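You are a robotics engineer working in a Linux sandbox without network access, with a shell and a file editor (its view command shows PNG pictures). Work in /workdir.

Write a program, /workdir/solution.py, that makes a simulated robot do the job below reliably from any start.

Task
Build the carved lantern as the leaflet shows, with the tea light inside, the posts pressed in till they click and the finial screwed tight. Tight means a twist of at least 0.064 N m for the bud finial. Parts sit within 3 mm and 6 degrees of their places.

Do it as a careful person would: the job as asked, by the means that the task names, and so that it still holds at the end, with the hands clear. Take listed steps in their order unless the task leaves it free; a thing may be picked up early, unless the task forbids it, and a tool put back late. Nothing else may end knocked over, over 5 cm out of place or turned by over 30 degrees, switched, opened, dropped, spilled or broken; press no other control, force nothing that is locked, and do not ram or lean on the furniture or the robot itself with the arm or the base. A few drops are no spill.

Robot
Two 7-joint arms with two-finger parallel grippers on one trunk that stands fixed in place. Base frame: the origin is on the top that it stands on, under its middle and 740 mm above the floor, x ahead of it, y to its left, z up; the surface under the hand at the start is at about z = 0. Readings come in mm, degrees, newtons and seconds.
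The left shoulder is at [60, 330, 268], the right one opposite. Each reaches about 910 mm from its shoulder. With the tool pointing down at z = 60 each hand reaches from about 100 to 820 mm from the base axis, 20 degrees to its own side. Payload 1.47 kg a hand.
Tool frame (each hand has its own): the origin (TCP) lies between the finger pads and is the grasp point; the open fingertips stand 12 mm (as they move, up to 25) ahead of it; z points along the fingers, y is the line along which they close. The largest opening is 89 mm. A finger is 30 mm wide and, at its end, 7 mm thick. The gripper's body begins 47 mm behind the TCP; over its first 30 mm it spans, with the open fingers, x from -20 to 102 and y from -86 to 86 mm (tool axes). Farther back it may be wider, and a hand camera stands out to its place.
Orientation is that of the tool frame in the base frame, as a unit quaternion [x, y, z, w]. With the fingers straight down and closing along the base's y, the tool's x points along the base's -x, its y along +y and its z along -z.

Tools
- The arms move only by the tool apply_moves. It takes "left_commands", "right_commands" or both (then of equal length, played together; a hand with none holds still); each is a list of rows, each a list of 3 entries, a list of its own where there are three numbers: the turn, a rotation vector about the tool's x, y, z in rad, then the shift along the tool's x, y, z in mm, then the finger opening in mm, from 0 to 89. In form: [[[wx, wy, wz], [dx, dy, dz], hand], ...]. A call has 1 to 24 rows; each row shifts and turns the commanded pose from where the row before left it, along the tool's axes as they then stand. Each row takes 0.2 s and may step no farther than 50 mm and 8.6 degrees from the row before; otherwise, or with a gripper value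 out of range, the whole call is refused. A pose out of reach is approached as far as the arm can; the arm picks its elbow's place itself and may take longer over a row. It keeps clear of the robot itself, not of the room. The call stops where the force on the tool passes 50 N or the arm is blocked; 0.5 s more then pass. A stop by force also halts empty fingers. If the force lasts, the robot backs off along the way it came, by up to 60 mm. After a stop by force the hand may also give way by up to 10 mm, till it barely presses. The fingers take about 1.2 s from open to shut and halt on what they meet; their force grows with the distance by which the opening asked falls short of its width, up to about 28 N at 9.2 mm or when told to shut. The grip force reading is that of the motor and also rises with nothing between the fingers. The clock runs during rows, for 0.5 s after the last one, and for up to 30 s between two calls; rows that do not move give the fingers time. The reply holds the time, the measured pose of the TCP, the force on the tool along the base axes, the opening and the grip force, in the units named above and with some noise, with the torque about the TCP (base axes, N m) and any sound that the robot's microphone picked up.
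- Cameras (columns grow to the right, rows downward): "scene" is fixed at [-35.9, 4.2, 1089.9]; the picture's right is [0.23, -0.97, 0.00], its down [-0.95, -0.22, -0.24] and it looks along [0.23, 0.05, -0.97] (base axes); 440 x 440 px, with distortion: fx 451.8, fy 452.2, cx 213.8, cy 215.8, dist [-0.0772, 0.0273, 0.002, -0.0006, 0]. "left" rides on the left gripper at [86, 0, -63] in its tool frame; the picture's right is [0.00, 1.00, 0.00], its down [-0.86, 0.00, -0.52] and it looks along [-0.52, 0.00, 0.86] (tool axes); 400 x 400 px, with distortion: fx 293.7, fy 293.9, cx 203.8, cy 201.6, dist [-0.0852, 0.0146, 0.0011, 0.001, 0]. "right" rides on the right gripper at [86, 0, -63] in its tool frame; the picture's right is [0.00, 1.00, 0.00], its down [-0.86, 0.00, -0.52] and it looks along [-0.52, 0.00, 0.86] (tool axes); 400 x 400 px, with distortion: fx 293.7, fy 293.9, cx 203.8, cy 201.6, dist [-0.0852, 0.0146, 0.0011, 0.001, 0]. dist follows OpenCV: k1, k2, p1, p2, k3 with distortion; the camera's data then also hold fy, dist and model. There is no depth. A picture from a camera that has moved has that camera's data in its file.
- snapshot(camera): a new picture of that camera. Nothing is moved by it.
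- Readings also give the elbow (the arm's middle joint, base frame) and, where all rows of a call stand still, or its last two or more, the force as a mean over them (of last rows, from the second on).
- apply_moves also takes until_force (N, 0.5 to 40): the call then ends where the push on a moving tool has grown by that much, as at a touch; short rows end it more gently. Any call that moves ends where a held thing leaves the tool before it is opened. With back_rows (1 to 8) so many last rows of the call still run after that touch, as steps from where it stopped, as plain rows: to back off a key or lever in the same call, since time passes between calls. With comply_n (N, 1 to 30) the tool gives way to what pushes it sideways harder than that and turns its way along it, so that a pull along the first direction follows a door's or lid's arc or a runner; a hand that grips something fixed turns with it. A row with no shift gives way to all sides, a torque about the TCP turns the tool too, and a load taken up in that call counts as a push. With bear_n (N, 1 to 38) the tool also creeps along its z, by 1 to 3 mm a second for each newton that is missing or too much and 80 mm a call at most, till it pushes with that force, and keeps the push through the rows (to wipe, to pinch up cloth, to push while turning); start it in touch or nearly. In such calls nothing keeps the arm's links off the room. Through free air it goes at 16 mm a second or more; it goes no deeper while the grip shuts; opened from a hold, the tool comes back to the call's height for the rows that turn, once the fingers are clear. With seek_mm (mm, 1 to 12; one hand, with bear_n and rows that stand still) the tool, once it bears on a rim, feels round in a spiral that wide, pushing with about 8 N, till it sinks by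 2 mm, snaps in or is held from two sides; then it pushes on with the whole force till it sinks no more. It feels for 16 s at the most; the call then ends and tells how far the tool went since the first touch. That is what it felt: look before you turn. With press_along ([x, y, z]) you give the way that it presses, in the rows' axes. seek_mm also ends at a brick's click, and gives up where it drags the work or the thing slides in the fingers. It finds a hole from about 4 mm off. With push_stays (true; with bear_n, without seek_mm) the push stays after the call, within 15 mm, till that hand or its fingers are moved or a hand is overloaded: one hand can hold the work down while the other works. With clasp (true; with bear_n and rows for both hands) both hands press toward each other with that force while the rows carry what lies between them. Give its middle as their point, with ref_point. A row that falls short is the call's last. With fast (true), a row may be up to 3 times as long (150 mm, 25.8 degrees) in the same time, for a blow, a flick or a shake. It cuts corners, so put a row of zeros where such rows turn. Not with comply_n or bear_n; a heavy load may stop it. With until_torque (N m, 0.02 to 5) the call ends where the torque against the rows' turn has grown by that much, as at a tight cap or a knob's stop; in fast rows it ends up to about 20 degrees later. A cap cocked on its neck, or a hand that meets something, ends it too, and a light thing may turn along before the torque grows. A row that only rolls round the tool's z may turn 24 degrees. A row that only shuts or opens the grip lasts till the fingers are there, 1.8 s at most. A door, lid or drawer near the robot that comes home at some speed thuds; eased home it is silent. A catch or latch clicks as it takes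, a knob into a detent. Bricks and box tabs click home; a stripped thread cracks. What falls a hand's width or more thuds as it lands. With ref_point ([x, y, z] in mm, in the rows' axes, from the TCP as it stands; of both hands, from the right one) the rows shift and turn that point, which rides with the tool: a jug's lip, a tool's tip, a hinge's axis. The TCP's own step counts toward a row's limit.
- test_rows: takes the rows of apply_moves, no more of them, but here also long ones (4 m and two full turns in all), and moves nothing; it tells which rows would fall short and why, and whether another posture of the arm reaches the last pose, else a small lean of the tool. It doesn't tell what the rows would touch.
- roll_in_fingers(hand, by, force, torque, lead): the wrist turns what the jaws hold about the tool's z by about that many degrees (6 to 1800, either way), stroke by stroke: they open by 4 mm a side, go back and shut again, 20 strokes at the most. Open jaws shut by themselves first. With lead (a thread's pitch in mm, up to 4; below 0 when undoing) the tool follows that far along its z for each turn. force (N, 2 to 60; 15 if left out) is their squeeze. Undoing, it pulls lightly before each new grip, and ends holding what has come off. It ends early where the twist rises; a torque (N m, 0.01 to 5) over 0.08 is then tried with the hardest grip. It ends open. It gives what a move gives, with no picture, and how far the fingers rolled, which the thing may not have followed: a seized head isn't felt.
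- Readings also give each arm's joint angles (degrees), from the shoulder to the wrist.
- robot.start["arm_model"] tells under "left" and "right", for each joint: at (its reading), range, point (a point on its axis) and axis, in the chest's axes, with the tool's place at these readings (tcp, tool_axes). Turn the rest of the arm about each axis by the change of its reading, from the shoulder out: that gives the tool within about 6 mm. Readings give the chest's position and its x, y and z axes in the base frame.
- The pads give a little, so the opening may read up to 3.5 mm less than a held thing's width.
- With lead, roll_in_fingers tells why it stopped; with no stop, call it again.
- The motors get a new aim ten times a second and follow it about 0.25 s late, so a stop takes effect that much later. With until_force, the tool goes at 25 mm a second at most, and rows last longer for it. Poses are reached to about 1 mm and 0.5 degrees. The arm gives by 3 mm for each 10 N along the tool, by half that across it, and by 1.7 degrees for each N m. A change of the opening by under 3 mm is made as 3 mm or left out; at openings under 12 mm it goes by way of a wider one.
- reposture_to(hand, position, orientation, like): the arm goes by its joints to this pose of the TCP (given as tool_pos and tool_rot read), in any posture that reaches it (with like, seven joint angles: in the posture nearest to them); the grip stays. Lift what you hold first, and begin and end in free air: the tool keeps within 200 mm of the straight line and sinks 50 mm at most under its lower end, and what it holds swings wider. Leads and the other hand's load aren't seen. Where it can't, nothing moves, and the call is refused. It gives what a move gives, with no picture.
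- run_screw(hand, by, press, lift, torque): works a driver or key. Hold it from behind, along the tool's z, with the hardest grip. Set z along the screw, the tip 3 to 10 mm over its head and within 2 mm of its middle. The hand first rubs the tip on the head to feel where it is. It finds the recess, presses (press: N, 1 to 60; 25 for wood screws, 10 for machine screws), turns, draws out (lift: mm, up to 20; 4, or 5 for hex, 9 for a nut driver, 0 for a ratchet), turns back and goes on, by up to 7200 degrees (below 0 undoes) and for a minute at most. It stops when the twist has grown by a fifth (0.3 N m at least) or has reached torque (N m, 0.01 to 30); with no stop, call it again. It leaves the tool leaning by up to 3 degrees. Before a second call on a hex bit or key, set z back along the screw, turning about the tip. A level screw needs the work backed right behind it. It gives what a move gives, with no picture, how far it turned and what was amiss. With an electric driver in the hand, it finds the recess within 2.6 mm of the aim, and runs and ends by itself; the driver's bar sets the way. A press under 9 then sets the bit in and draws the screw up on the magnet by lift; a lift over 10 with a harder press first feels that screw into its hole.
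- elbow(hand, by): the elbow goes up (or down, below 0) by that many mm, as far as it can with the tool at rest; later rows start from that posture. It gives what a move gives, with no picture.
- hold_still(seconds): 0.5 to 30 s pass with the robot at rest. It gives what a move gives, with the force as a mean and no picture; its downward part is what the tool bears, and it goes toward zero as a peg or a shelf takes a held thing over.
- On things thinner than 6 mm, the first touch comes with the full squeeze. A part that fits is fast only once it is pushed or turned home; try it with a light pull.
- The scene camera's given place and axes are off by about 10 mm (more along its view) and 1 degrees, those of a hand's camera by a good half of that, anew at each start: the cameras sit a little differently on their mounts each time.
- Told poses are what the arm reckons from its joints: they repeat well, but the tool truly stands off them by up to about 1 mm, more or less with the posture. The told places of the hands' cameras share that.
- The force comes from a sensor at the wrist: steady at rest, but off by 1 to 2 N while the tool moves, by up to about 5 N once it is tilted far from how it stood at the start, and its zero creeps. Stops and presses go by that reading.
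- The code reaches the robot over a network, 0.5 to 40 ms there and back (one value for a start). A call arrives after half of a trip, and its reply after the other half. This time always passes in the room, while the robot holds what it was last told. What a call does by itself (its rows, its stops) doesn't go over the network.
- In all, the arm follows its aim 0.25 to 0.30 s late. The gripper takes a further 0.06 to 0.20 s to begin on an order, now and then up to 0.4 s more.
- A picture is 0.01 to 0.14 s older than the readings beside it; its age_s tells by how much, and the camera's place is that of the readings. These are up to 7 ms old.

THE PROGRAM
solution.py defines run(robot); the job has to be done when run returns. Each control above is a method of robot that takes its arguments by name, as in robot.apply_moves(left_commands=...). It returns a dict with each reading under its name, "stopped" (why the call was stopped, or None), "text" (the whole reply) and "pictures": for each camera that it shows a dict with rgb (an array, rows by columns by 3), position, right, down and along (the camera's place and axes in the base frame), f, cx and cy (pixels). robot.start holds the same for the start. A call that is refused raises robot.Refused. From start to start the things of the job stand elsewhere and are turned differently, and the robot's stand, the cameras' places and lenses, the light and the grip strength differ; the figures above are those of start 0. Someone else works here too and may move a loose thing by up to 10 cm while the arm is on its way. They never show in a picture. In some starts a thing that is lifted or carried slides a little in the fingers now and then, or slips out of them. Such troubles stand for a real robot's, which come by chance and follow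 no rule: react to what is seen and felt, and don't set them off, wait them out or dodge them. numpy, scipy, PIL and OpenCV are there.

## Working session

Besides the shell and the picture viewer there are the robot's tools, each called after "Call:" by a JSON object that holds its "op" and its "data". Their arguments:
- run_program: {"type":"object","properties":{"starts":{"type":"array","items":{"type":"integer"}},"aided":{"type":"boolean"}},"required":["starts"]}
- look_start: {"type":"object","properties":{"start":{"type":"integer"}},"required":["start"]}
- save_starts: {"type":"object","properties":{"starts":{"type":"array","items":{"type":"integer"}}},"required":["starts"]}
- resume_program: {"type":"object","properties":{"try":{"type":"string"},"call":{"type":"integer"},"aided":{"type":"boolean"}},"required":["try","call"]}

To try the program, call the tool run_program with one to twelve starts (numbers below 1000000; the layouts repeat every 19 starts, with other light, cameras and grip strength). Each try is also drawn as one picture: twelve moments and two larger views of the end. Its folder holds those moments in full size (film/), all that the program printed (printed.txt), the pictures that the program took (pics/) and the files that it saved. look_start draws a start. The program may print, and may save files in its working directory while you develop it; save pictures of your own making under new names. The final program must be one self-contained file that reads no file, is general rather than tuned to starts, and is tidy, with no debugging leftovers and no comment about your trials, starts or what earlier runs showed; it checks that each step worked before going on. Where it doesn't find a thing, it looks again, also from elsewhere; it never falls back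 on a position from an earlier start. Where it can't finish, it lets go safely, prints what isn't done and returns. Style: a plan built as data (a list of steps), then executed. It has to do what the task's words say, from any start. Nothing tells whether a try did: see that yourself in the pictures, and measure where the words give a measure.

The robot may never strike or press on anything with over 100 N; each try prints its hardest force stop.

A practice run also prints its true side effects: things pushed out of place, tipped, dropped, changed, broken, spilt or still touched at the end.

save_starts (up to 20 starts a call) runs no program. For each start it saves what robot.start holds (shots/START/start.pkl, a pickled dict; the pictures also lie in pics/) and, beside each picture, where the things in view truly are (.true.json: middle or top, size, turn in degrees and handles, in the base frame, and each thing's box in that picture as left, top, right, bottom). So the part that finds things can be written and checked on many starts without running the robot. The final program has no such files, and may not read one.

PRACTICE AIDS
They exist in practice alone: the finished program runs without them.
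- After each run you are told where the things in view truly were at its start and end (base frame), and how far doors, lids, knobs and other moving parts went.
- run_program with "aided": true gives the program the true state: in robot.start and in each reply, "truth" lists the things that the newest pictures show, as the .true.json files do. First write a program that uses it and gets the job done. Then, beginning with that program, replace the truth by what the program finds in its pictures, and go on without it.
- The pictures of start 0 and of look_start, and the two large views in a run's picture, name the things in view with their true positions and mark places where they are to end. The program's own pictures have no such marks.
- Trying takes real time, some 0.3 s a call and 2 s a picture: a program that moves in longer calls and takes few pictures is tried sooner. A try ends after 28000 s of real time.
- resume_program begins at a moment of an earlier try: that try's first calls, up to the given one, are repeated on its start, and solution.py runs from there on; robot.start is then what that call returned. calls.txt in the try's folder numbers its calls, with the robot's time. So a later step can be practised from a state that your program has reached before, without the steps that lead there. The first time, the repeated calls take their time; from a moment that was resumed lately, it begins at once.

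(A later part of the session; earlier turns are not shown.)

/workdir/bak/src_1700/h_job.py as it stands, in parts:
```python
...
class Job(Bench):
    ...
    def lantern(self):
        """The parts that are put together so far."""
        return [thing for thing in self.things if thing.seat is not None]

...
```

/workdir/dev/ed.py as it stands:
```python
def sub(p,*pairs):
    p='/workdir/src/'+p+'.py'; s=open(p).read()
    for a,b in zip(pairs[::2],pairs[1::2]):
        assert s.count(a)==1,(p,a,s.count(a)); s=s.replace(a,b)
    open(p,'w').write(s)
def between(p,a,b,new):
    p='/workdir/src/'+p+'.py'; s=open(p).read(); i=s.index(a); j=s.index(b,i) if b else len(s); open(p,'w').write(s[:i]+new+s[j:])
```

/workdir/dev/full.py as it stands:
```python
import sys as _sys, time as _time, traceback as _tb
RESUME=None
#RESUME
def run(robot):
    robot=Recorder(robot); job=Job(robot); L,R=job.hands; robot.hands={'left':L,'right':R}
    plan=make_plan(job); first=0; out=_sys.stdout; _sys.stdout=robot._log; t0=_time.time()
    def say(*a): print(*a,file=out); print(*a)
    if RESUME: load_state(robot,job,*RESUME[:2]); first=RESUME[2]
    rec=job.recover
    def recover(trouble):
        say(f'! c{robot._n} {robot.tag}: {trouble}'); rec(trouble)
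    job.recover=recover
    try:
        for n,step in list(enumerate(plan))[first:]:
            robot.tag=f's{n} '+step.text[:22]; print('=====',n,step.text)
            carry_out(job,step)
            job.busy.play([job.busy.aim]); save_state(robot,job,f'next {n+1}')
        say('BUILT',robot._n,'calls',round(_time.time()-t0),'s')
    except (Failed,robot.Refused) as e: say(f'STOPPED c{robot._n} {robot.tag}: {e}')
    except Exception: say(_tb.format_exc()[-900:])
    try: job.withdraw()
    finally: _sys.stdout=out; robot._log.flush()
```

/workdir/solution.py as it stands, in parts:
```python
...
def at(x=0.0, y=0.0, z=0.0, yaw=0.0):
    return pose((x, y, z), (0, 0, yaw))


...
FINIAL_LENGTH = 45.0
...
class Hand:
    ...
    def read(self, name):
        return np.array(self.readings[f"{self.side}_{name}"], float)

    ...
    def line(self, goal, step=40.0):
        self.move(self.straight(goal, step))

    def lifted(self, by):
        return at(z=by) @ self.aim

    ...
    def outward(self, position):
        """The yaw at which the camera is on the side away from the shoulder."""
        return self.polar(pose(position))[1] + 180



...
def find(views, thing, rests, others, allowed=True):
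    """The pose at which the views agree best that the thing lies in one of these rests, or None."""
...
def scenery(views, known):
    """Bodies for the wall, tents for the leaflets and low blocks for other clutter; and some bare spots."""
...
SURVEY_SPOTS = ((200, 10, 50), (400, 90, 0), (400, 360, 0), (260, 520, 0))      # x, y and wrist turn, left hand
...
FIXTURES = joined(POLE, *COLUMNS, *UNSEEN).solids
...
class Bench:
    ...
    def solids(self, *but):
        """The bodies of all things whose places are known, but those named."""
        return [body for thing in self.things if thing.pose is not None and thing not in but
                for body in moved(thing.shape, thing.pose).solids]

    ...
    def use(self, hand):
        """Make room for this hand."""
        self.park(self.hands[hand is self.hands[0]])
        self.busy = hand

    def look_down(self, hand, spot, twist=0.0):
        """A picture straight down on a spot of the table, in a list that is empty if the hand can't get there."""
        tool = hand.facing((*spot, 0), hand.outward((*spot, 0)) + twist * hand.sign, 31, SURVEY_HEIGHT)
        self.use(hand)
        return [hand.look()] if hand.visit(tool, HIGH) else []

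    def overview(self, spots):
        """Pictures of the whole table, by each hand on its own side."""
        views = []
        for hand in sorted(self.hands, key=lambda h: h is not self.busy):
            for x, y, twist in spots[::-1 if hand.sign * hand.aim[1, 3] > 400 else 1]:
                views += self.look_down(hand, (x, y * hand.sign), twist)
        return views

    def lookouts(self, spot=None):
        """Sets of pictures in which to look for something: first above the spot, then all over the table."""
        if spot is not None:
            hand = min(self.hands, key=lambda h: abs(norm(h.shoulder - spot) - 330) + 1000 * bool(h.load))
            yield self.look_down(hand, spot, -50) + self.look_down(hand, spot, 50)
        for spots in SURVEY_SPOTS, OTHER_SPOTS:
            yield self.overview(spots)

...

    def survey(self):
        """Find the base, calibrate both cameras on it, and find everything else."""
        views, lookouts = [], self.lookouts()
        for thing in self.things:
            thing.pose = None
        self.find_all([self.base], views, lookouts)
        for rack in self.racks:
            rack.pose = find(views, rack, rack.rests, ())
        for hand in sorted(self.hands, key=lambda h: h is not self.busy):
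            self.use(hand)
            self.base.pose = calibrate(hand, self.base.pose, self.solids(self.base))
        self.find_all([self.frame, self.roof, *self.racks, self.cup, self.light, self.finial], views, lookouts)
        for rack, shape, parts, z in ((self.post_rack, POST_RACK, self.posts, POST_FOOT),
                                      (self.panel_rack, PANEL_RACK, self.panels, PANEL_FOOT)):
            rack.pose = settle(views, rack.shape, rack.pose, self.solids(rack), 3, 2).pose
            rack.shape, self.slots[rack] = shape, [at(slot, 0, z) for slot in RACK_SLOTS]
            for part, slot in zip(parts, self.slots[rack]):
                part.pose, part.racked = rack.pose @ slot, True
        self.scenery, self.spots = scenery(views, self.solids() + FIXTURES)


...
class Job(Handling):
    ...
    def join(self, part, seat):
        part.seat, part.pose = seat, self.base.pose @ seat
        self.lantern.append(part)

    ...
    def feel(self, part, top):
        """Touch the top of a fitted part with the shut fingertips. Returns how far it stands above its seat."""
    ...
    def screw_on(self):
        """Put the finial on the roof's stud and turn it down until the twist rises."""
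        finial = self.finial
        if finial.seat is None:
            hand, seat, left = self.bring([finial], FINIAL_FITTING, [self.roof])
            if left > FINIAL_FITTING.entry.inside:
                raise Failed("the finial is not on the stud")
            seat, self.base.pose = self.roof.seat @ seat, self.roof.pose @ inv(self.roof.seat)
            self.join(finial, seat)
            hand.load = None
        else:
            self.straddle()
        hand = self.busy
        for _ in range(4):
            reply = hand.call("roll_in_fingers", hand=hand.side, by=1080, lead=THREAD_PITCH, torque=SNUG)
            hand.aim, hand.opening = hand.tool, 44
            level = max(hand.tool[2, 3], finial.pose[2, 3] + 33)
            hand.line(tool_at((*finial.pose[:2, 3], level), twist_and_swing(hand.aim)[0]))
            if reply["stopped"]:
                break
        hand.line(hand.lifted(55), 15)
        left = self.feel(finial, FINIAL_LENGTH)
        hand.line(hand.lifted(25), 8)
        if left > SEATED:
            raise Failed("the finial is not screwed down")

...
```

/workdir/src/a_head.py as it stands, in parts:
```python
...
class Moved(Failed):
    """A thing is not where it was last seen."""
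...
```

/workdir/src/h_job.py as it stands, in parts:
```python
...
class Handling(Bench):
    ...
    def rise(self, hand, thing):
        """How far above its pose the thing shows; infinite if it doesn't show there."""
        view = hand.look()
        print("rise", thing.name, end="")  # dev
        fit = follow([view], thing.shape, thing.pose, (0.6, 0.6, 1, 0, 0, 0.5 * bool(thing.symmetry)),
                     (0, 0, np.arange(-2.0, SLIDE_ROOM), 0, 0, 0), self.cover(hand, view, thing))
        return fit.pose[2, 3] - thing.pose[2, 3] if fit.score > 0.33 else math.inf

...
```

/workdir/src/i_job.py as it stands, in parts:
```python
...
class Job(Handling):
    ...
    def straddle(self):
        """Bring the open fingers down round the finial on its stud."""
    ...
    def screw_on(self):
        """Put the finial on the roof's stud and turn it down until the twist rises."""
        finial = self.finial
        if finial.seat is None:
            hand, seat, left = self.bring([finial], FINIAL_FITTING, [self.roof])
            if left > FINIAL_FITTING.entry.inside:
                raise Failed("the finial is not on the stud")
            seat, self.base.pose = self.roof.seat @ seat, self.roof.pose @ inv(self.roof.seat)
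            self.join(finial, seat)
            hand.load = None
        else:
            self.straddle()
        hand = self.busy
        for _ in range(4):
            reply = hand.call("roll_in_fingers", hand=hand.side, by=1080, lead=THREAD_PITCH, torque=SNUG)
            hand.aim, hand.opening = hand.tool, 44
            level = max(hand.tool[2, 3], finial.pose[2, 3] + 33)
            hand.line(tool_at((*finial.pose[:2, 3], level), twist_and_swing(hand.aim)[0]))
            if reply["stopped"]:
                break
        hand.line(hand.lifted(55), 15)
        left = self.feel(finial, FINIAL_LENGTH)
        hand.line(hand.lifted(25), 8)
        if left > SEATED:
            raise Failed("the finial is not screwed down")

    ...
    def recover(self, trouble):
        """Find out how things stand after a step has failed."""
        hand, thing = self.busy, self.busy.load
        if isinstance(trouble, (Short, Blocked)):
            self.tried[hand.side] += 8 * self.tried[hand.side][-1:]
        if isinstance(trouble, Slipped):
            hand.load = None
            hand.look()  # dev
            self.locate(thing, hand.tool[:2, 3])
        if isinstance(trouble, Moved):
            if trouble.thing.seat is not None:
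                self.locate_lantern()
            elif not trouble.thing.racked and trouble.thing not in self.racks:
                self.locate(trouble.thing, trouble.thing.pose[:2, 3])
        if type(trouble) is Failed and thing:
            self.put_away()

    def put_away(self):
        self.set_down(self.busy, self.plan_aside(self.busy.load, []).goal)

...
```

```bash
cd /workdir/dev; python3 - <<'EOF'
from ed import *
sub('g_bench','''            yield self.look_down(hand, spot, -50) + self.look_down(hand, spot, 50)
''','''            spot = np.clip(spot, (160, -520), (500, 520))
            around = at(*spot, 0, hand.outward((*spot, 0)))
            yield [view for turn in (-120, 0, 120)
                   for view in self.look_down(hand, (around @ at(yaw=turn) @ at(110))[:2, 3], -0.4 * turn * hand.sign)]
''',
'''    def survey(self):
''','''    def review(self):
        """Look over the table afresh, for the loose things and for whatever else is on it."""
        views = self.overview(SURVEY_SPOTS)
        for thing in self.things:
            if thing.pose is not None and thing.seat is None and not thing.racked and thing not in self.racks:
                found = find(views, thing, thing.rests, self.solids(thing))
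                thing.pose = thing.pose if found is None else found
        self.scenery, self.spots = scenery(views, self.solids() + FIXTURES)

    def survey(self):
''')
sub('i_job','''        if type(trouble) is Failed and thing:
            self.put_away()
''','''        if isinstance(trouble, NoWay):
            self.review()
        if hand.load:
            self.use(hand)
        if hand.load and type(trouble) is Failed:
            self.put_away()
''',
'''        left = self.feel(finial, FINIAL_LENGTH)
        hand.line(hand.lifted(25), 8)
''','''        self.lantern.remove(finial)
        seat, finial.seat = finial.seat, None       # till it has been felt there
        left = self.feel(finial, FINIAL_LENGTH)
        self.join(finial, seat)
        hand.line(hand.lifted(25), 8)
''')
EOF
cd ..; python3 dev/build.py dev/full.py; cat dev/build.py; python3 -c "import ast;ast.parse(open('solution.py').read())"
```

```text
1886 lines
import sys, glob, re
src=''.join(open(f).read() for f in sorted(glob.glob('/workdir/src/*.py')))
if sys.argv[1]=='final':
    src=''.join(l for l in src.splitlines(True) if not l.rstrip().endswith('# dev')).rstrip()+'\n'
    src=re.sub(r'\n{4,}','\n\n\n',src)
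else:
    src+=open('/workdir/dev/rec.py').read()+open(sys.argv[1]).read()
open('/workdir/solution.py','w').write(src); compile(src,'s','exec'); print(len(src.splitlines()),'lines')
```

```bash
cd /workdir/dev; python3 - <<'EOF'
from ed import *
sub('i_job','''        self.lantern.remove(finial)
        seat, finial.seat = finial.seat, None       # till it has been felt there
        left = self.feel(finial, FINIAL_LENGTH)
        self.join(finial, seat)
''','''        left = self.feel(finial, FINIAL_LENGTH)
''',
'''        else:
            self.straddle()
        hand = self.busy
''','''        else:
            self.straddle()
            if self.rise(self.busy, finial) == math.inf:
                self.lantern.remove(finial)
                finial.seat = None
                raise Moved(finial)
        hand = self.busy
''')
EOF
cd ..; python3 dev/build.py dev/full.py; python3 -c "print([(s,s%19) for s in (57,58,63,66,67,69,73,60,61,70,64,75)])"
```

```text
1887 lines
[(57, 0), (58, 1), (63, 6), (66, 9), (67, 10), (69, 12), (73, 16), (60, 3), (61, 4), (70, 13), (64, 7), (75, 18)]
```

Call:
{"op": "run_program", "data": {"starts": [57,58,63,66,67,69,73,60,61,70,64,75], "aided": true}}

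```text
start 57: the program ran to its end; ended at 1144 s after 643 calls; force stops 0; side effects: none; picture: runs/030_start57/film.png
truly, at the start (base frame, mm): lantern base middle [181.0, 128.0, 13.0], turned -74.0 degrees; brass candle cup middle [329.0, 161.0, 9.0], turned 103.0 degrees; battery tea light middle [365.0, 75.0, 19.0], turned 83.0 degrees; pierced panel middle [181.0, -40.0, 57.0], turned -90.0 degrees; pierced panel middle [233.0, -40.0, 57.0], turned -90.0 degrees; pierced panel middle [285.0, -40.0, 57.0], turned -90.0 degrees; pierced panel middle [337.0, -40.0, 57.0], turned -90.0 degrees; top frame middle [302.0, -229.0, 7.0], turned 38.0 degrees; grooved post middle [181.0, 260.0, 74.0], turned -90.0 degrees; grooved post middle [233.0, 260.0, 74.0], turned -90.0 degrees; grooved post middle [285.0, 260.0, 74.0], turned -90.0 degrees; grooved post middle [337.0, 260.0, 74.0], turned -90.0 degrees; bud finial middle [364.0, 318.0, 15.0], turned 167.0 degrees; carved lantern leaflet middle [531.0, 106.0, 133.0], turned -89.0 degrees; round petal middle [369.0, 588.0, 10.0], turned 89.0 degrees; round petal middle [369.0, 648.0, 10.0], turned 87.0 degrees
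truly, at the end (base frame, mm): lantern base middle [182.0, 128.0, 13.0], turned -74.0 degrees; pierced panel middle [138.0, 117.0, 79.0], turned -74.0 degrees; lantern roof middle [183.0, 129.0, 179.0], turned -166.0 degrees; grooved post middle [125.0, 160.0, 78.0], turned -74.0 degrees; grooved post middle [150.0, 72.0, 78.0], turned -74.0 degrees; bud finial middle [183.0, 129.0, 229.0], turned 0.0 degrees; chest piece middle [-65.0, -792.0, 12.0], turned -82.0 degrees; hip piece middle [-58.0, -672.0, 12.0], turned -96.0 degrees; upper tail piece middle [-63.0, -560.0, 12.0], turned -85.0 degrees
! c566 s21 screw the finial on: the finial is not where it was
BUILT 633 calls 2200 s

start 58: the program ran to its end; ended at 1946 s after 1298 calls; force stops 0; side effects: none; picture: runs/030_start58/film.png
truly, at the start (base frame, mm): lantern base middle [247.0, 23.0, 13.0], turned 31.0 degrees; brass candle cup middle [388.0, 67.0, 9.0], turned 71.0 degrees; battery tea light middle [119.0, -81.0, 19.0], turned 2.0 degrees; pierced panel middle [231.0, -140.0, 57.0], turned -90.0 degrees; pierced panel middle [283.0, -140.0, 57.0], turned -90.0 degrees; pierced panel middle [335.0, -140.0, 57.0], turned -90.0 degrees; pierced panel middle [387.0, -140.0, 57.0], turned -90.0 degrees; top frame middle [217.0, -318.0, 7.0], turned -165.0 degrees; lantern roof middle [302.0, 308.0, 39.0], turned -92.0 degrees; grooved post middle [231.0, 160.0, 74.0], turned -90.0 degrees; grooved post middle [283.0, 160.0, 74.0], turned -90.0 degrees; grooved post middle [335.0, 160.0, 74.0], turned -90.0 degrees; grooved post middle [387.0, 160.0, 74.0], turned -90.0 degrees; bud finial middle [528.0, 303.0, 15.0], turned 155.0 degrees; carved lantern leaflet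 middle [551.0, 33.0, 133.0], turned -94.0 degrees; round petal middle [419.0, 488.0, 10.0], turned 89.0 degrees
truly, at the end (base frame, mm): lantern base middle [247.0, 23.0, 13.0], turned 30.0 degrees; brass candle cup middle [247.0, 23.0, 29.0], turned 145.0 degrees; battery tea light middle [247.0, 24.0, 49.0], turned -28.0 degrees; pierced panel middle [224.0, 63.0, 79.0], turned -150.0 degrees; pierced panel middle [270.0, -16.0, 79.0], turned -150.0 degrees; pierced panel middle [207.0, 1.0, 79.0], turned -60.0 degrees; top frame middle [247.0, 23.0, 141.0], turned -150.0 degrees; lantern roof middle [222.0, 193.0, 36.0], turned 92.0 degrees; grooved post middle [264.0, 86.0, 78.0], turned -150.0 degrees; grooved post middle [310.0, 6.0, 78.0], turned -60.0 degrees; grooved post middle [184.0, 41.0, 78.0], turned -151.0 degrees; grooved post middle [230.0, -39.0, 78.0], turned -151.0 degrees; bud finial middle [449.0, 300.0, 23.0], turned 84.0 degrees; hip piece middle [-8.0, -772.0, 12.0], turned -96.0 degrees; upper tail piece middle [-13.0, -660.0, 12.0], turned -85.0 degrees; chest piece middle [-15.0, -892.0, 12.0], turned -82.0 degrees
! c580 s20 put the roof on the fr: the roof slipped out of the fingers
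! c775 s20 put the roof on the fr: the roof is nowhere to be seen
! c860 s20 put the roof on the fr: the roof is nowhere to be seen
! c946 s20 put the roof on the fr: the roof is nowhere to be seen
! c1031 s20 put the roof on the fr: the roof is nowhere to be seen
! c1117 s20 put the roof on the fr: the roof is nowhere to be seen
! c1203 s20 put the roof on the fr: the roof is nowhere to be seen
STOPPED c1289 s20 put the roof on the fr: the roof is nowhere to be seen

start 63: the program ran to its end; ended at 1105 s after 610 calls; force stops 0; side effects: none; picture: runs/030_start63/film.png
truly, at the start (base frame, mm): lantern base middle [272.0, 19.0, 13.0], turned -125.0 degrees; brass candle cup middle [416.0, 43.0, 9.0], turned 77.0 degrees; battery tea light middle [451.0, -68.0, 19.0], turned -179.0 degrees; pierced panel middle [231.0, -140.0, 57.0], turned -90.0 degrees; pierced panel middle [283.0, -140.0, 57.0], turned -90.0 degrees; pierced panel middle [335.0, -140.0, 57.0], turned -90.0 degrees; pierced panel middle [387.0, -140.0, 57.0], turned -90.0 degrees; top frame middle [432.0, -294.0, 7.0], turned -85.0 degrees; lantern roof middle [254.0, 346.0, 39.0], turned 52.0 degrees; grooved post middle [231.0, 160.0, 74.0], turned -90.0 degrees; grooved post middle [283.0, 160.0, 74.0], turned -90.0 degrees; grooved post middle [335.0, 160.0, 74.0], turned -90.0 degrees; grooved post middle [387.0, 160.0, 74.0], turned -90.0 degrees; carved lantern leaflet middle [583.0, 20.0, 133.0], turned -90.0 degrees; round petal middle [419.0, 488.0, 10.0], turned 89.0 degrees; round petal middle [354.0, 488.0, 10.0], turned -89.0 degrees
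truly, at the end (base frame, mm): lantern base middle [274.0, 17.0, 13.0], turned -128.0 degrees; battery tea light middle [274.0, 17.0, 49.0], turned 160.0 degrees; pierced panel middle [244.0, -20.0, 79.0], turned -38.0 degrees; pierced panel middle [310.0, -12.0, 79.0], turned -128.0 degrees; top frame middle [274.0, 17.0, 141.0], turned -38.0 degrees; lantern roof middle [274.0, 17.0, 179.0], turned 50.0 degrees; grooved post middle [281.0, -48.0, 78.0], turned -128.0 degrees; grooved post middle [266.0, 81.0, 78.0], turned -127.0 degrees; grooved post middle [338.0, 24.0, 78.0], turned -128.0 degrees; bud finial middle [274.0, 17.0, 229.0], turned 103.0 degrees; hip piece middle [-8.0, -772.0, 12.0], turned -96.0 degrees; upper tail piece middle [-13.0, -660.0, 12.0], turned -85.0 degrees; chest piece middle [-15.0, -892.0, 12.0], turned -82.0 degrees
! c154 s2 put the tea light in t: the tea light is not where it was
BUILT 601 calls 2145 s

start 66: the program ran to its end; ended at 1256 s after 659 calls; force stops 0; side effects: none; picture: runs/030_start66/film.png
truly, at the start (base frame, mm): lantern base middle [294.0, 63.0, 13.0], turned -89.0 degrees; brass candle cup middle [130.0, -80.0, 9.0], turned 52.0 degrees; battery tea light middle [406.0, 49.0, 19.0], turned 75.0 degrees; pierced panel middle [231.0, -140.0, 57.0], turned -90.0 degrees; pierced panel middle [283.0, -140.0, 57.0], turned -90.0 degrees; pierced panel middle [335.0, -140.0, 57.0], turned -90.0 degrees; pierced panel middle [387.0, -140.0, 57.0], turned -90.0 degrees; top frame middle [372.0, -333.0, 7.0], turned -131.0 degrees; lantern roof middle [345.0, 331.0, 39.0], turned -47.0 degrees; grooved post middle [231.0, 160.0, 74.0], turned -90.0 degrees; grooved post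 middle [283.0, 160.0, 74.0], turned -90.0 degrees; grooved post middle [335.0, 160.0, 74.0], turned -90.0 degrees; grooved post middle [387.0, 160.0, 74.0], turned -90.0 degrees; bud finial middle [166.0, 2.0, 15.0], turned 95.0 degrees; carved lantern leaflet middle [573.0, -37.0, 133.0], turned -90.0 degrees
truly, at the end (base frame, mm): lantern base middle [300.0, 57.0, 13.0], turned -93.0 degrees; pierced panel middle [301.0, 103.0, 79.0], turned -3.0 degrees; pierced panel middle [254.0, 59.0, 79.0], turned -93.0 degrees; lantern roof middle [299.0, 57.0, 179.0], turned -94.0 degrees; grooved post middle [252.0, 13.0, 78.0], turned 178.0 degrees; grooved post middle [256.0, 105.0, 78.0], turned 177.0 degrees; grooved post middle [348.0, 101.0, 78.0], turned -92.0 degrees; bud finial middle [299.0, 57.0, 229.0], turned -31.0 degrees; hip piece middle [-8.0, -772.0, 12.0], turned -96.0 degrees; upper tail piece middle [-13.0, -660.0, 12.0], turned -85.0 degrees; chest piece middle [-15.0, -892.0, 12.0], turned -82.0 degrees
! c195 s3 get the finial ready: the finial is not where it was
BUILT 650 calls 2269 s

start 67: the program ran to its end; ended at 1182 s after 648 calls; force stops 0; side effects: none; picture: runs/030_start67/film.png
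truly, at the start (base frame, mm): lantern base middle [228.0, -11.0, 13.0], turned 65.0 degrees; brass candle cup middle [548.0, 266.0, 9.0], turned -142.0 degrees; battery tea light middle [386.0, -358.0, 19.0], turned 150.0 degrees; pierced panel middle [281.0, -190.0, 57.0], turned -90.0 degrees; pierced panel middle [333.0, -190.0, 57.0], turned -90.0 degrees; pierced panel middle [385.0, -190.0, 57.0], turned -90.0 degrees; pierced panel middle [437.0, -190.0, 57.0], turned -90.0 degrees; lantern roof middle [229.0, 303.0, 39.0], turned -122.0 degrees; grooved post middle [281.0, 110.0, 74.0], turned -90.0 degrees; grooved post middle [333.0, 110.0, 74.0], turned -90.0 degrees; grooved post middle [385.0, 110.0, 74.0], turned -90.0 degrees; grooved post middle [437.0, 110.0, 74.0], turned -90.0 degrees; bud finial middle [448.0, -83.0, 15.0], turned -20.0 degrees; carved lantern leaflet middle [630.0, 5.0, 133.0], turned -89.0 degrees
truly, at the end (base frame, mm): lantern base middle [229.0, -12.0, 13.0], turned 62.0 degrees; pierced panel middle [207.0, -52.0, 79.0], turned 152.0 degrees; lantern roof middle [229.0, -12.0, 179.0], turned -120.0 degrees; grooved post middle [247.0, -74.0, 78.0], turned 152.0 degrees; grooved post middle [166.0, -31.0, 78.0], turned 152.0 degrees; bud finial middle [229.0, -12.0, 229.0], turned 124.0 degrees
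BUILT 639 calls 2251 s

start 69: the program ran to its end; ended at 1064 s after 598 calls; force stops 0; side effects: none; picture: runs/030_start69/film.png
truly, at the start (base frame, mm): lantern base middle [248.0, 25.0, 13.0], turned -157.0 degrees; brass candle cup middle [374.0, 225.0, 9.0], turned 157.0 degrees; battery tea light middle [165.0, -151.0, 19.0], turned 159.0 degrees; pierced panel middle [231.0, -140.0, 57.0], turned -90.0 degrees; pierced panel middle [283.0, -140.0, 57.0], turned -90.0 degrees; pierced panel middle [335.0, -140.0, 57.0], turned -90.0 degrees; pierced panel middle [387.0, -140.0, 57.0], turned -90.0 degrees; top frame middle [430.0, -302.0, 7.0], turned 44.0 degrees; lantern roof middle [228.0, 353.0, 39.0], turned 179.0 degrees; grooved post middle [231.0, 160.0, 74.0], turned -90.0 degrees; grooved post middle [283.0, 160.0, 74.0], turned -90.0 degrees; grooved post middle [335.0, 160.0, 74.0], turned -90.0 degrees; grooved post middle [387.0, 160.0, 74.0], turned -90.0 degrees; bud finial middle [446.0, 334.0, 15.0], turned 59.0 degrees; carved lantern leaflet middle [575.0, 47.0, 133.0], turned -92.0 degrees; round petal middle [419.0, 488.0, 10.0], turned 89.0 degrees
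truly, at the end (base frame, mm): lantern base middle [249.0, 26.0, 13.0], turned -156.0 degrees; pierced panel middle [229.0, 68.0, 79.0], turned -156.0 degrees; top frame middle [249.0, 27.0, 141.0], turned 114.0 degrees; lantern roof middle [249.0, 27.0, 179.0], turned 23.0 degrees; grooved post middle [272.0, 87.0, 78.0], turned -156.0 degrees; grooved post middle [226.0, -34.0, 78.0], turned -156.0 degrees; bud finial middle [249.0, 27.0, 229.0], turned 91.0 degrees; hip piece middle [-8.0, -772.0, 12.0], turned -96.0 degrees; upper tail piece middle [-13.0, -660.0, 12.0], turned -85.0 degrees; chest piece middle [-15.0, -892.0, 12.0], turned -82.0 degrees
BUILT 589 calls 2013 s

start 73: the program ran to its end; ended at 997 s after 548 calls; force stops 0; side effects: none; picture: runs/030_start73/film.png
truly, at the start (base frame, mm): lantern base middle [265.0, -227.0, 13.0], turned -107.0 degrees; brass candle cup middle [435.0, -220.0, 9.0], turned 153.0 degrees; pierced panel middle [281.0, -390.0, 57.0], turned -90.0 degrees; pierced panel middle [333.0, -390.0, 57.0], turned -90.0 degrees; pierced panel middle [385.0, -390.0, 57.0], turned -90.0 degrees; pierced panel middle [437.0, -390.0, 57.0], turned -90.0 degrees; top frame middle [138.0, -488.0, 7.0], turned -137.0 degrees; lantern roof middle [346.0, 71.0, 39.0], turned -99.0 degrees; grooved post middle [281.0, -90.0, 74.0], turned -90.0 degrees; grooved post middle [333.0, -90.0, 74.0], turned -90.0 degrees; grooved post middle [385.0, -90.0, 74.0], turned -90.0 degrees; grooved post middle [437.0, -90.0, 74.0], turned -90.0 degrees; bud finial middle [487.0, 99.0, 15.0], turned -167.0 degrees; carved lantern leaflet middle [626.0, -339.0, 133.0], turned -91.0 degrees; round petal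 middle [469.0, 238.0, 10.0], turned 89.0 degrees; round petal middle [404.0, 238.0, 10.0], turned -89.0 degrees
truly, at the end (base frame, mm): lantern base middle [264.0, -227.0, 13.0], turned -109.0 degrees; brass candle cup middle [264.0, -228.0, 29.0], turned 135.0 degrees; battery tea light middle [265.0, -227.0, 49.0], turned 129.0 degrees; pierced panel middle [221.0, -212.0, 79.0], turned 71.0 degrees; pierced panel middle [250.0, -271.0, 79.0], turned -19.0 degrees; top frame middle [265.0, -227.0, 141.0], turned 71.0 degrees; lantern roof middle [265.0, -227.0, 179.0], turned 160.0 degrees; grooved post middle [323.0, -198.0, 78.0], turned -109.0 degrees; grooved post middle [235.0, -169.0, 78.0], turned -109.0 degrees; grooved post middle [293.0, -285.0, 78.0], turned 162.0 degrees; grooved post middle [206.0, -256.0, 78.0], turned -19.0 degrees; bud finial middle [265.0, -227.0, 229.0], turned 86.0 degrees
BUILT 540 calls 1883 s

start 60: the program ran to its end; ended at 1090 s after 598 calls; force stops 0; side effects: none; picture: runs/030_start60/film.png
truly, at the start (base frame, mm): lantern base middle [277.0, 125.0, 13.0], turned -109.0 degrees; brass candle cup middle [422.0, 120.0, 9.0], turned -28.0 degrees; battery tea light middle [494.0, 148.0, 19.0], turned 104.0 degrees; pierced panel middle [281.0, -40.0, 57.0], turned -90.0 degrees; pierced panel middle [333.0, -40.0, 57.0], turned -90.0 degrees; pierced panel middle [385.0, -40.0, 57.0], turned -90.0 degrees; pierced panel middle [437.0, -40.0, 57.0], turned -90.0 degrees; top frame middle [429.0, -179.0, 7.0], turned 19.0 degrees; lantern roof middle [296.0, 413.0, 39.0], turned -118.0 degrees; grooved post middle [281.0, 260.0, 74.0], turned -90.0 degrees; grooved post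 middle [333.0, 260.0, 74.0], turned -90.0 degrees; grooved post middle [385.0, 260.0, 74.0], turned -90.0 degrees; grooved post middle [437.0, 260.0, 74.0], turned -90.0 degrees; bud finial middle [441.0, 479.0, 15.0], turned -77.0 degrees; round petal middle [469.0, 588.0, 10.0], turned 89.0 degrees; round petal middle [404.0, 588.0, 10.0], turned -89.0 degrees
truly, at the end (base frame, mm): lantern base middle [279.0, 122.0, 13.0], turned -113.0 degrees; pierced panel middle [297.0, 164.0, 79.0], turned -23.0 degrees; pierced panel middle [237.0, 140.0, 79.0], turned -113.0 degrees; lantern roof middle [279.0, 122.0, 179.0], turned 155.0 degrees; grooved post middle [255.0, 182.0, 78.0], turned -113.0 degrees; grooved post middle [340.0, 146.0, 78.0], turned -113.0 degrees; grooved post middle [219.0, 97.0, 78.0], turned -113.0 degrees; bud finial middle [279.0, 122.0, 229.0], turned 81.0 degrees
BUILT 588 calls 2090 s

start 61: the program ran to its end; ended at 1061 s after 591 calls; force stops 0; side effects: none; picture: runs/030_start61/film.png
truly, at the start (base frame, mm): lantern base middle [309.0, -1.0, 13.0], turned -74.0 degrees; brass candle cup middle [357.0, 315.0, 9.0], turned -135.0 degrees; battery tea light middle [438.0, -24.0, 19.0], turned -123.0 degrees; pierced panel middle [231.0, -140.0, 57.0], turned -90.0 degrees; pierced panel middle [283.0, -140.0, 57.0], turned -90.0 degrees; pierced panel middle [335.0, -140.0, 57.0], turned -90.0 degrees; pierced panel middle [387.0, -140.0, 57.0], turned -90.0 degrees; top frame middle [362.0, -316.0, 7.0], turned -122.0 degrees; lantern roof middle [217.0, 291.0, 39.0], turned -100.0 degrees; grooved post middle [231.0, 160.0, 74.0], turned -90.0 degrees; grooved post middle [283.0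, 160.0, 74.0], turned -90.0 degrees; grooved post middle [335.0, 160.0, 74.0], turned -90.0 degrees; grooved post middle [387.0, 160.0, 74.0], turned -90.0 degrees; bud finial middle [437.0, 109.0, 15.0], turned 62.0 degrees; carved lantern leaflet middle [585.0, -62.0, 133.0], turned -90.0 degrees
truly, at the end (base frame, mm): lantern base middle [310.0, -1.0, 13.0], turned -75.0 degrees; pierced panel middle [265.0, -14.0, 79.0], turned 105.0 degrees; lantern roof middle [310.0, -1.0, 179.0], turned -77.0 degrees; grooved post middle [277.0, -58.0, 78.0], turned -165.0 degrees; grooved post middle [254.0, 31.0, 78.0], turned -165.0 degrees; bud finial middle [310.0, -1.0, 229.0], turned 21.0 degrees; hip piece middle [-8.0, -772.0, 12.0], turned -96.0 degrees; upper tail piece middle [-13.0, -660.0, 12.0], turned -85.0 degrees; chest piece middle [-15.0, -892.0, 12.0], turned -82.0 degrees
! c209 s4 put the first post in : the post is not where it was
BUILT 582 calls 2029 s

start 70: the program ran to its end; ended at 1057 s after 562 calls; force stops 0; side effects: none; picture: runs/030_start70/film.png
truly, at the start (base frame, mm): lantern base middle [293.0, 79.0, 13.0], turned 92.0 degrees; brass candle cup middle [477.0, 37.0, 9.0], turned 86.0 degrees; battery tea light middle [137.0, 84.0, 19.0], turned 125.0 degrees; pierced panel middle [281.0, -90.0, 57.0], turned -90.0 degrees; pierced panel middle [333.0, -90.0, 57.0], turned -90.0 degrees; pierced panel middle [385.0, -90.0, 57.0], turned -90.0 degrees; pierced panel middle [437.0, -90.0, 57.0], turned -90.0 degrees; top frame middle [392.0, -266.0, 7.0], turned -45.0 degrees; lantern roof middle [254.0, 380.0, 39.0], turned -84.0 degrees; grooved post middle [281.0, 210.0, 74.0], turned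 -90.0 degrees; grooved post middle [333.0, 210.0, 74.0], turned -90.0 degrees; grooved post middle [385.0, 210.0, 74.0], turned -90.0 degrees; grooved post middle [437.0, 210.0, 74.0], turned -90.0 degrees; bud finial middle [406.0, 71.0, 15.0], turned -73.0 degrees; carved lantern leaflet middle [632.0, 58.0, 133.0], turned -90.0 degrees; round petal middle [404.0, 538.0, 10.0], turned -89.0 degrees
truly, at the end (base frame, mm): lantern base middle [295.0, 79.0, 13.0], turned 89.0 degrees; pierced panel middle [249.0, 80.0, 79.0], turned -90.0 degrees; lantern roof middle [295.0, 79.0, 179.0], turned 87.0 degrees; grooved post middle [248.0, 33.0, 78.0], turned 180.0 degrees; grooved post middle [249.0, 125.0, 78.0], turned 180.0 degrees; bud finial middle [295.0, 79.0, 229.0], turned -98.0 degrees
BUILT 553 calls 2013 s

start 64: the program ran to its end; ended at 1620 s after 1068 calls; force stops 0; side effects: none; picture: runs/030_start64/film.png
truly, at the start (base frame, mm): lantern base middle [244.0, 18.0, 13.0], turned -91.0 degrees; brass candle cup middle [411.0, 61.0, 9.0], turned 94.0 degrees; battery tea light middle [433.0, -9.0, 19.0], turned 100.0 degrees; pierced panel middle [231.0, -140.0, 57.0], turned -90.0 degrees; pierced panel middle [283.0, -140.0, 57.0], turned -90.0 degrees; pierced panel middle [335.0, -140.0, 57.0], turned -90.0 degrees; pierced panel middle [387.0, -140.0, 57.0], turned -90.0 degrees; top frame middle [272.0, -317.0, 7.0], turned 17.0 degrees; lantern roof middle [277.0, 316.0, 39.0], turned 139.0 degrees; grooved post middle [231.0, 160.0, 74.0], turned -90.0 degrees; grooved post middle [283.0, 160.0, 74.0], turned -90.0 degrees; grooved post middle [335.0, 160.0, 74.0], turned -90.0 degrees; grooved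 post middle [387.0, 160.0, 74.0], turned -90.0 degrees; bud finial middle [433.0, 254.0, 15.0], turned -38.0 degrees; carved lantern leaflet middle [583.0, 20.0, 133.0], turned -90.0 degrees; round petal middle [289.0, 488.0, 10.0], turned -81.0 degrees
truly, at the end (base frame, mm): lantern base middle [244.0, 16.0, 13.0], turned -93.0 degrees; pierced panel middle [231.0, -140.0, 57.0], turned -90.0 degrees; pierced panel middle [283.0, -140.0, 57.0], turned -90.0 degrees; pierced panel middle [199.0, 18.0, 79.0], turned -93.0 degrees; pierced panel middle [241.0, -30.0, 79.0], turned 177.0 degrees; top frame middle [272.0, -317.0, 7.0], turned 17.0 degrees; lantern roof middle [277.0, 316.0, 39.0], turned 139.0 degrees; grooved post middle [288.0, -32.0, 78.0], turned -93.0 degrees; grooved post middle [293.0, 60.0, 78.0], turned -93.0 degrees; grooved post middle [196.0, -28.0, 78.0], turned 177.0 degrees; bud finial middle [509.0, -510.0, 23.0], turned 75.0 degrees; hip piece middle [-8.0, -772.0, 12.0], turned -96.0 degrees; upper tail piece middle [-13.0, -660.0, 12.0], turned -85.0 degrees; chest piece middle [-15.0, -892.0, 12.0], turned -82.0 degrees
! c424 s16 slide the second panel: the panel is not seated
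! c446 s16 slide the second panel: the panel is not where it was
! c639 s16 slide the second panel: the panel is nowhere to be seen
! c723 s16 slide the second panel: the panel is nowhere to be seen
! c808 s16 slide the second panel: the panel is nowhere to be seen
! c892 s16 slide the second panel: the panel is nowhere to be seen
! c975 s16 slide the second panel: the panel is nowhere to be seen
STOPPED c1059 s16 slide the second panel: the panel is nowhere to be seen

start 75: the program ran to its end; ended at 1180 s after 642 calls; force stops 0; side effects: none; picture: runs/030_start75/film.png
truly, at the start (base frame, mm): lantern base middle [199.0, -89.0, 13.0], turned -23.0 degrees; brass candle cup middle [345.0, -54.0, 9.0], turned -94.0 degrees; battery tea light middle [470.0, -341.0, 19.0], turned -118.0 degrees; pierced panel middle [281.0, -240.0, 57.0], turned -90.0 degrees; pierced panel middle [333.0, -240.0, 57.0], turned -90.0 degrees; pierced panel middle [385.0, -240.0, 57.0], turned -90.0 degrees; pierced panel middle [437.0, -240.0, 57.0], turned -90.0 degrees; top frame middle [265.0, -406.0, 7.0], turned 40.0 degrees; lantern roof middle [357.0, 190.0, 39.0], turned 10.0 degrees; grooved post middle [281.0, 60.0, 74.0], turned -90.0 degrees; grooved post middle [333.0, 60.0, 74.0], turned -90.0 degrees; grooved post middle [385.0, 60.0, 74.0], turned -90.0 degrees; grooved post middle [437.0, 60.0, 74.0], turned -90.0 degrees; bud finial middle [140.0, 167.0, 15.0], turned 162.0 degrees; carved lantern leaflet middle [621.0, -117.0, 133.0], turned -93.0 degrees; round petal middle [469.0, 388.0, 10.0], turned 89.0 degrees
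truly, at the end (base frame, mm): lantern base middle [199.0, -89.0, 13.0], turned -23.0 degrees; pierced panel middle [217.0, -46.0, 79.0], turned 157.0 degrees; top frame middle [199.0, -89.0, 141.0], turned 67.0 degrees; lantern roof middle [199.0, -89.0, 179.0], turned -25.0 degrees; grooved post middle [260.0, -65.0, 78.0], turned -113.0 degrees; grooved post middle [139.0, -113.0, 78.0], turned -23.0 degrees; bud finial middle [199.0, -89.0, 229.0], turned 41.0 degrees
BUILT 632 calls 2214 s
```

```bash
cd /workdir/dev; python3 st.py 30 | cut -c1-420; grep -c leant ../runs/030_*/log.txt | tr '\n' ' '; cat lg.sh; ./lg.sh 30 58 565 590 200
```

```text
030_start57 slides s15c411[ 2.7 -1.1 -0.4]@0.91 s16c437[ 2.2 -1.4 -0.2]@0.91 | lowfit s1c128@0.56 s1c130@0.55 s1c134@0.55 s2c153@0.57 s2c157@0.49 | reoffers {} | rise 0.2 0.3 1.1 1.0 0.5 0.7 1.6 1.2 1.6 1.6 -0.1 -1.0
030_start58 slides s10c355[0.5 3.  0.3]@0.88 s18c520[ 2.   4.9 -0. ]@0.94 s19c544[ 0.2  5.  -0.5]@0.74 | lowfit s1c152@0.56 s3c250@0.58 s3c270@0.47 | reoffers {} | rise 0.4 0.4 0.7 0.8 0.9 1.6 0.2 -0.2 0.4 1.0 0.3
030_start60 slides | lowfit | reoffers {} | rise 0.1 -0.5 0.8 0.6 -0.1 0.9 1.3 1.1 -0.1 1.3 0.8 -0.3
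030_start61 slides s13c331[-0.2  3.6  0.2]@0.92 s16c384[0.3 4.9 0.5]@0.94 s19c489[ 0.1  7.2 -1. ]@0.78 | lowfit s1c146@0.58 s2c169@0.59 | reoffers {} | rise 0.5 -0.1 1.1 0.8 1.2 1.0 1.6 1.3 1.6 0.5 0.2 -0.4
030_start63 slides s18c456[ 1.6 -0.9  0. ]@0.97 | lowfit s2c184@0.56 | reoffers {} | rise -0.1 -0.2 0.7 0.8 0.7 1.3 1.3 1.7 0.5 1.4 0.0 0.4
030_start64 slides s15c391[ 2.5 -0.5  0. ]@0.95 | lowfit s1c153@0.58 | reoffers {} | rise -0.6 1.0 0.8 0.9 0.7 1.5 2.0 2.8
030_start66 slides s4c287[0.6 2.3 0. ]@0.93 s10c348[0.1 2.4 0.1]@0.86 s15c421[ 3.1 -0.9 -0.5]@0.96 | lowfit s3c257@0.57 | reoffers {} | rise -0.3 0.0 1.0 0.7 0.5 0.7 1.9 1.7 1.4 1.5 0.6 -0.4
030_start67 slides s10c303[ 0.1 13.9  0.2]@0.92 | lowfit s1c151@0.58 | reoffers {} | rise 0.5 0.1 0.4 0.5 0.8 0.8 1.2 0.9 1.0 1.9 0.6 -0.2
030_start69 slides s2c179[0.8 2.  0. ]@0.67 s4c227[-0.8  2.6  0.9]@0.87 s13c338[-1.  14.6  0.8]@0.81 s17c418[ 1.  13.9  0.6]@0.94 s18c458[ 2.4 -1.   0.6]@0.95 | lowfit s1c153@0.57 s1c155@0.58 | reoffers {} | rise 0.4 0.2 0.6 0.4 0.5 0.7 0.4 0.1 1.1 0.2 -0.1 -0.4
030_start70 slides | lowfit | reoffers {} | rise 0.4 0.4 0.9 1.0 0.9 0.7 0.0 1.0 1.0 1.9 0.5 -0.4
030_start73 slides | lowfit s1c126@0.59 s1c128@0.58 s2c156@0.5 | reoffers {} | rise 0.5 0.5 1.3 0.9 0.7 0.9 2.0 1.5 0.8 0.4 -0.0 -0.4
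030_start75 slides s15c397[0.1 0.2 1.6]@0.96 s16c422[ 2.6 -1.7  0.1]@0.96 s18c492[ 1.8 -1.1  0.2]@0.99 | lowfit | reoffers {} | rise 0.7 -0.4 0.5 1.1 0.9 0.9 0.9 1.7 1.2 1.3 -0.0 -0.5
../runs/030_start57/log.txt:0 ../runs/030_start58/log.txt:0 ../runs/030_start60/log.txt:0 ../runs/030_start61/log.txt:0 ../runs/030_start63/log.txt:0 ../runs/030_start64/log.txt:0 ../runs/030_start66/log.txt:0 ../runs/030_start67/log.txt:0 ../runs/030_start69/log.txt:0 ../runs/030_start70/log.txt:0 ../runs/030_start73/log.txt:0 ../runs/030_start75/log.txt:0 #!/bin/bash
# lg.sh RUN START FROM TO [width]: log lines between two calls
f=/workdir/runs/$(printf %03d $((10#$1)))_start$2/log.txt
awk -v a=$3 -v b=$4 '/^[0-9]+ /{n=$1} n>=a && n<=b' $f | sed -E "s/ T\[[^]]*\]//; s/ +/ /g; s/\[ /[/g; s/ ?\]/]/g; s/ apply//; s/hand out of reach, approached as far as the arm can/OOR/; s/until_force/uf/; s/'(hardest press|stops so far)[^']*',? ?//g; s/'position'.*'like'/like/; s/([0-9]\.[0-9][0-9])[0-9]+/\1/g; s/<<run_path[^ ]* object at [^ ]*/LOAD/; s/every row is in reach/ok/; s/^([0-9]+) t[0-9.]+/\1/" | grep -v -E '^ ?(slide|at \[)|^Trying' | cut -c1-${5:-230}
565 r [494.5 -491.1 312.1] y149.0 [0.11 0.03] F[-0.2, 0.0, -0.3] w54.8 g0.1 J[-68 -4 46 106 3 77 8] el563 
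566 r [487.6 -181.4 307.9] y174.7 [-0.02 0.34] F[-0.5, 0.0, -0.3] w54.8 g0.1 J[-56 -17 67 109 16 77 12] el555 
567 r [489. 105. 302.6] y-159.3 [0.34 -0.06] F[-0.3, 0.1, -0.6] w54.8 g0.0 J[-101 -41 121 64 34 92 8] el473 
568 elbow r [489. 104.1 303.3] y-159.3 [0.23 -0.04] F[-0.2, -0.1, -0.3] w54.8 g0.1 J[-113 -32 145 65 18 88 15] el492 {'by': 300} ['right OOR: row 1']
569 r [288.3 273.7 300.4] y-137.1 [-0.06 0.15] F[-0.3, 0.3, -0.1] w54.8 g0.1 J[-96 -44 147 47 22 94 18] el450 
570 r [283.4 259.1 330.6] y-136.9 [-0.21 0.08] F[-0.2, 0.0, -0.4] w54.8 g0.0 J[-95 -40 145 47 22 97 18] el463 
571 repos r [283. 259.5 330.] y-136.8 [-0.21 0.08] F[-0.4, -0.2, -0.1] w54.8 g0.1 J[69 37 1 48 0 95 26] el469 {like: [69.58, 37.67, 0.0, 46.96, -0.24, 95.36, 24.00]} 
572 r [302.2 308.5 132.8] y-137.0 [0.26 0.02] F[-0.1, -0.1, -0.1] w54.8 g0.0 J[68 50 2 59 -1 71 27] el417 
573 snap right # 94
sight roof follow [0.27 -0.42 0.08 0. 0. -0.11] 0.77 177 | [0.28 -0.45 0.08 0. 0. -0.12] 0.78 181 
574 r [301.3 307.9 124.9] y-136.9 [0.15 0.06] F[-0.2, 0.0, -0.1] w54.8 g0.1 J[68 50 2 60 -1 70 27] el417 
575 r [301.4 307.5 70.9] y-137.0 [0.26 0.02] F[-0.1, 0.0, -0.3] w54.8 g0.1 J[68 53 2 64 -2 64 27] el403 {'uf': 5} 
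576 snap right # 95
sight roof follow [-0.06 -0.16 0.11 0. 0. -0.04] 0.61 123 | [-0.06 -0.17 0.11 0. 0. -0.04] 0.61 123 
577 r [301.5 307.1 70.9] y-137.2 [-0.11 0.04] F[-0.2, 0.9, -0.3] w23.5 g21.0 J[68 53 2 64 -2 63 27] el404 
578 r [301.4 307.6 96.6] y-137.2 [-0.11 0.04] F[-0.2, -0.1, -2.7] w23.5 g21.2 J[68 51 2 63 -2 66 27] el412 
579 r [279.8 137.2 253.9] y-122.8 [-0.21 -0.15] F[0.0, -0.2, -0.5] w21.6 g1.0 J[60 8 5 103 0 69 8] el551 
580 r [278.3 128.8 254.4] y-121.8 [-0.16 -0.04] F[-0.2, 0.1, -0.2] w0.0 g15.3 J[60 6 5 105 0 69 7] el553 ['stopped in row 1 (right hand): the held thing left the tool; the commanded pose is now the me
! c580 s20 put the roof on the fr: the roof slipped out of the fingers
581 snap right # 96
582 r [464. -14.4 329.4] y-147.2 [-0.47 0.02] F[0.2, 0.0, -0.5] w0.0 g16.1 J[44 7 -6 92 1 81 4] el553 
583 r [487. -306.2 330.2] y178.1 [-0.34 -0.12] F[-0.2, 0.0, -0.4] w0.0 g16.0 J[26 -11 -20 111 -3 79 8] el565 
584 r [497.2 -613.2 330.9] y144.1 [-0.07 -0.14] F[-0.4, -0.4, -0.4] w0.0 g15.5 J[6 11 -44 90 8 82 -3] el548 
585 r [257.6 -820.9 330.2] y110.0 [-0.23 0.12] F[-0.4, 0.1, -0.9] w0.0 g16.0 J[-19 17 -59 88 15 84 -8] el540 
586 r [-65.4 -850.4 330.4] y75.5 [-0.09 0.07] F[-0.5, -0.1, -0.3] w0.0 g15.6 J[-50 24 -69 85 22 86 -14] el528 
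587 r [-286.4 -743.2 329.1] y50.1 [-0.2 -0.16] F[-0.2, -0.3, -0.4] w0.0 g15.8 J[-76 28 -73 84 27 88 -18] el520 
588 r [-286.9 -742.9 329.5] y50.1 [-0.1 -0.21] F[-0.2, -0.1, -0.5] w0.0 g15.5 J[-76 28 -73 84 26 88 -18] el520 
589 r [-286.9 -742.8 330.5] y50.1 [-0.1 -0.21] F[-0.2, 0.0, -0.6] w0.0 g16.0 J[-76 28 -73 83 26 88 -18] el520 
590 repos r [-287.3 -743.8 330.3] y50.1 [0.1 -0.05] F[-0.4, -0.1, -0.3] w0.0 g15.8 J[-132 12 3 85 -1 83 0] el543 {like: [-129.50, 12.49, 0.0, 84.65, 0.43, 82.84, -2.99]} 
```

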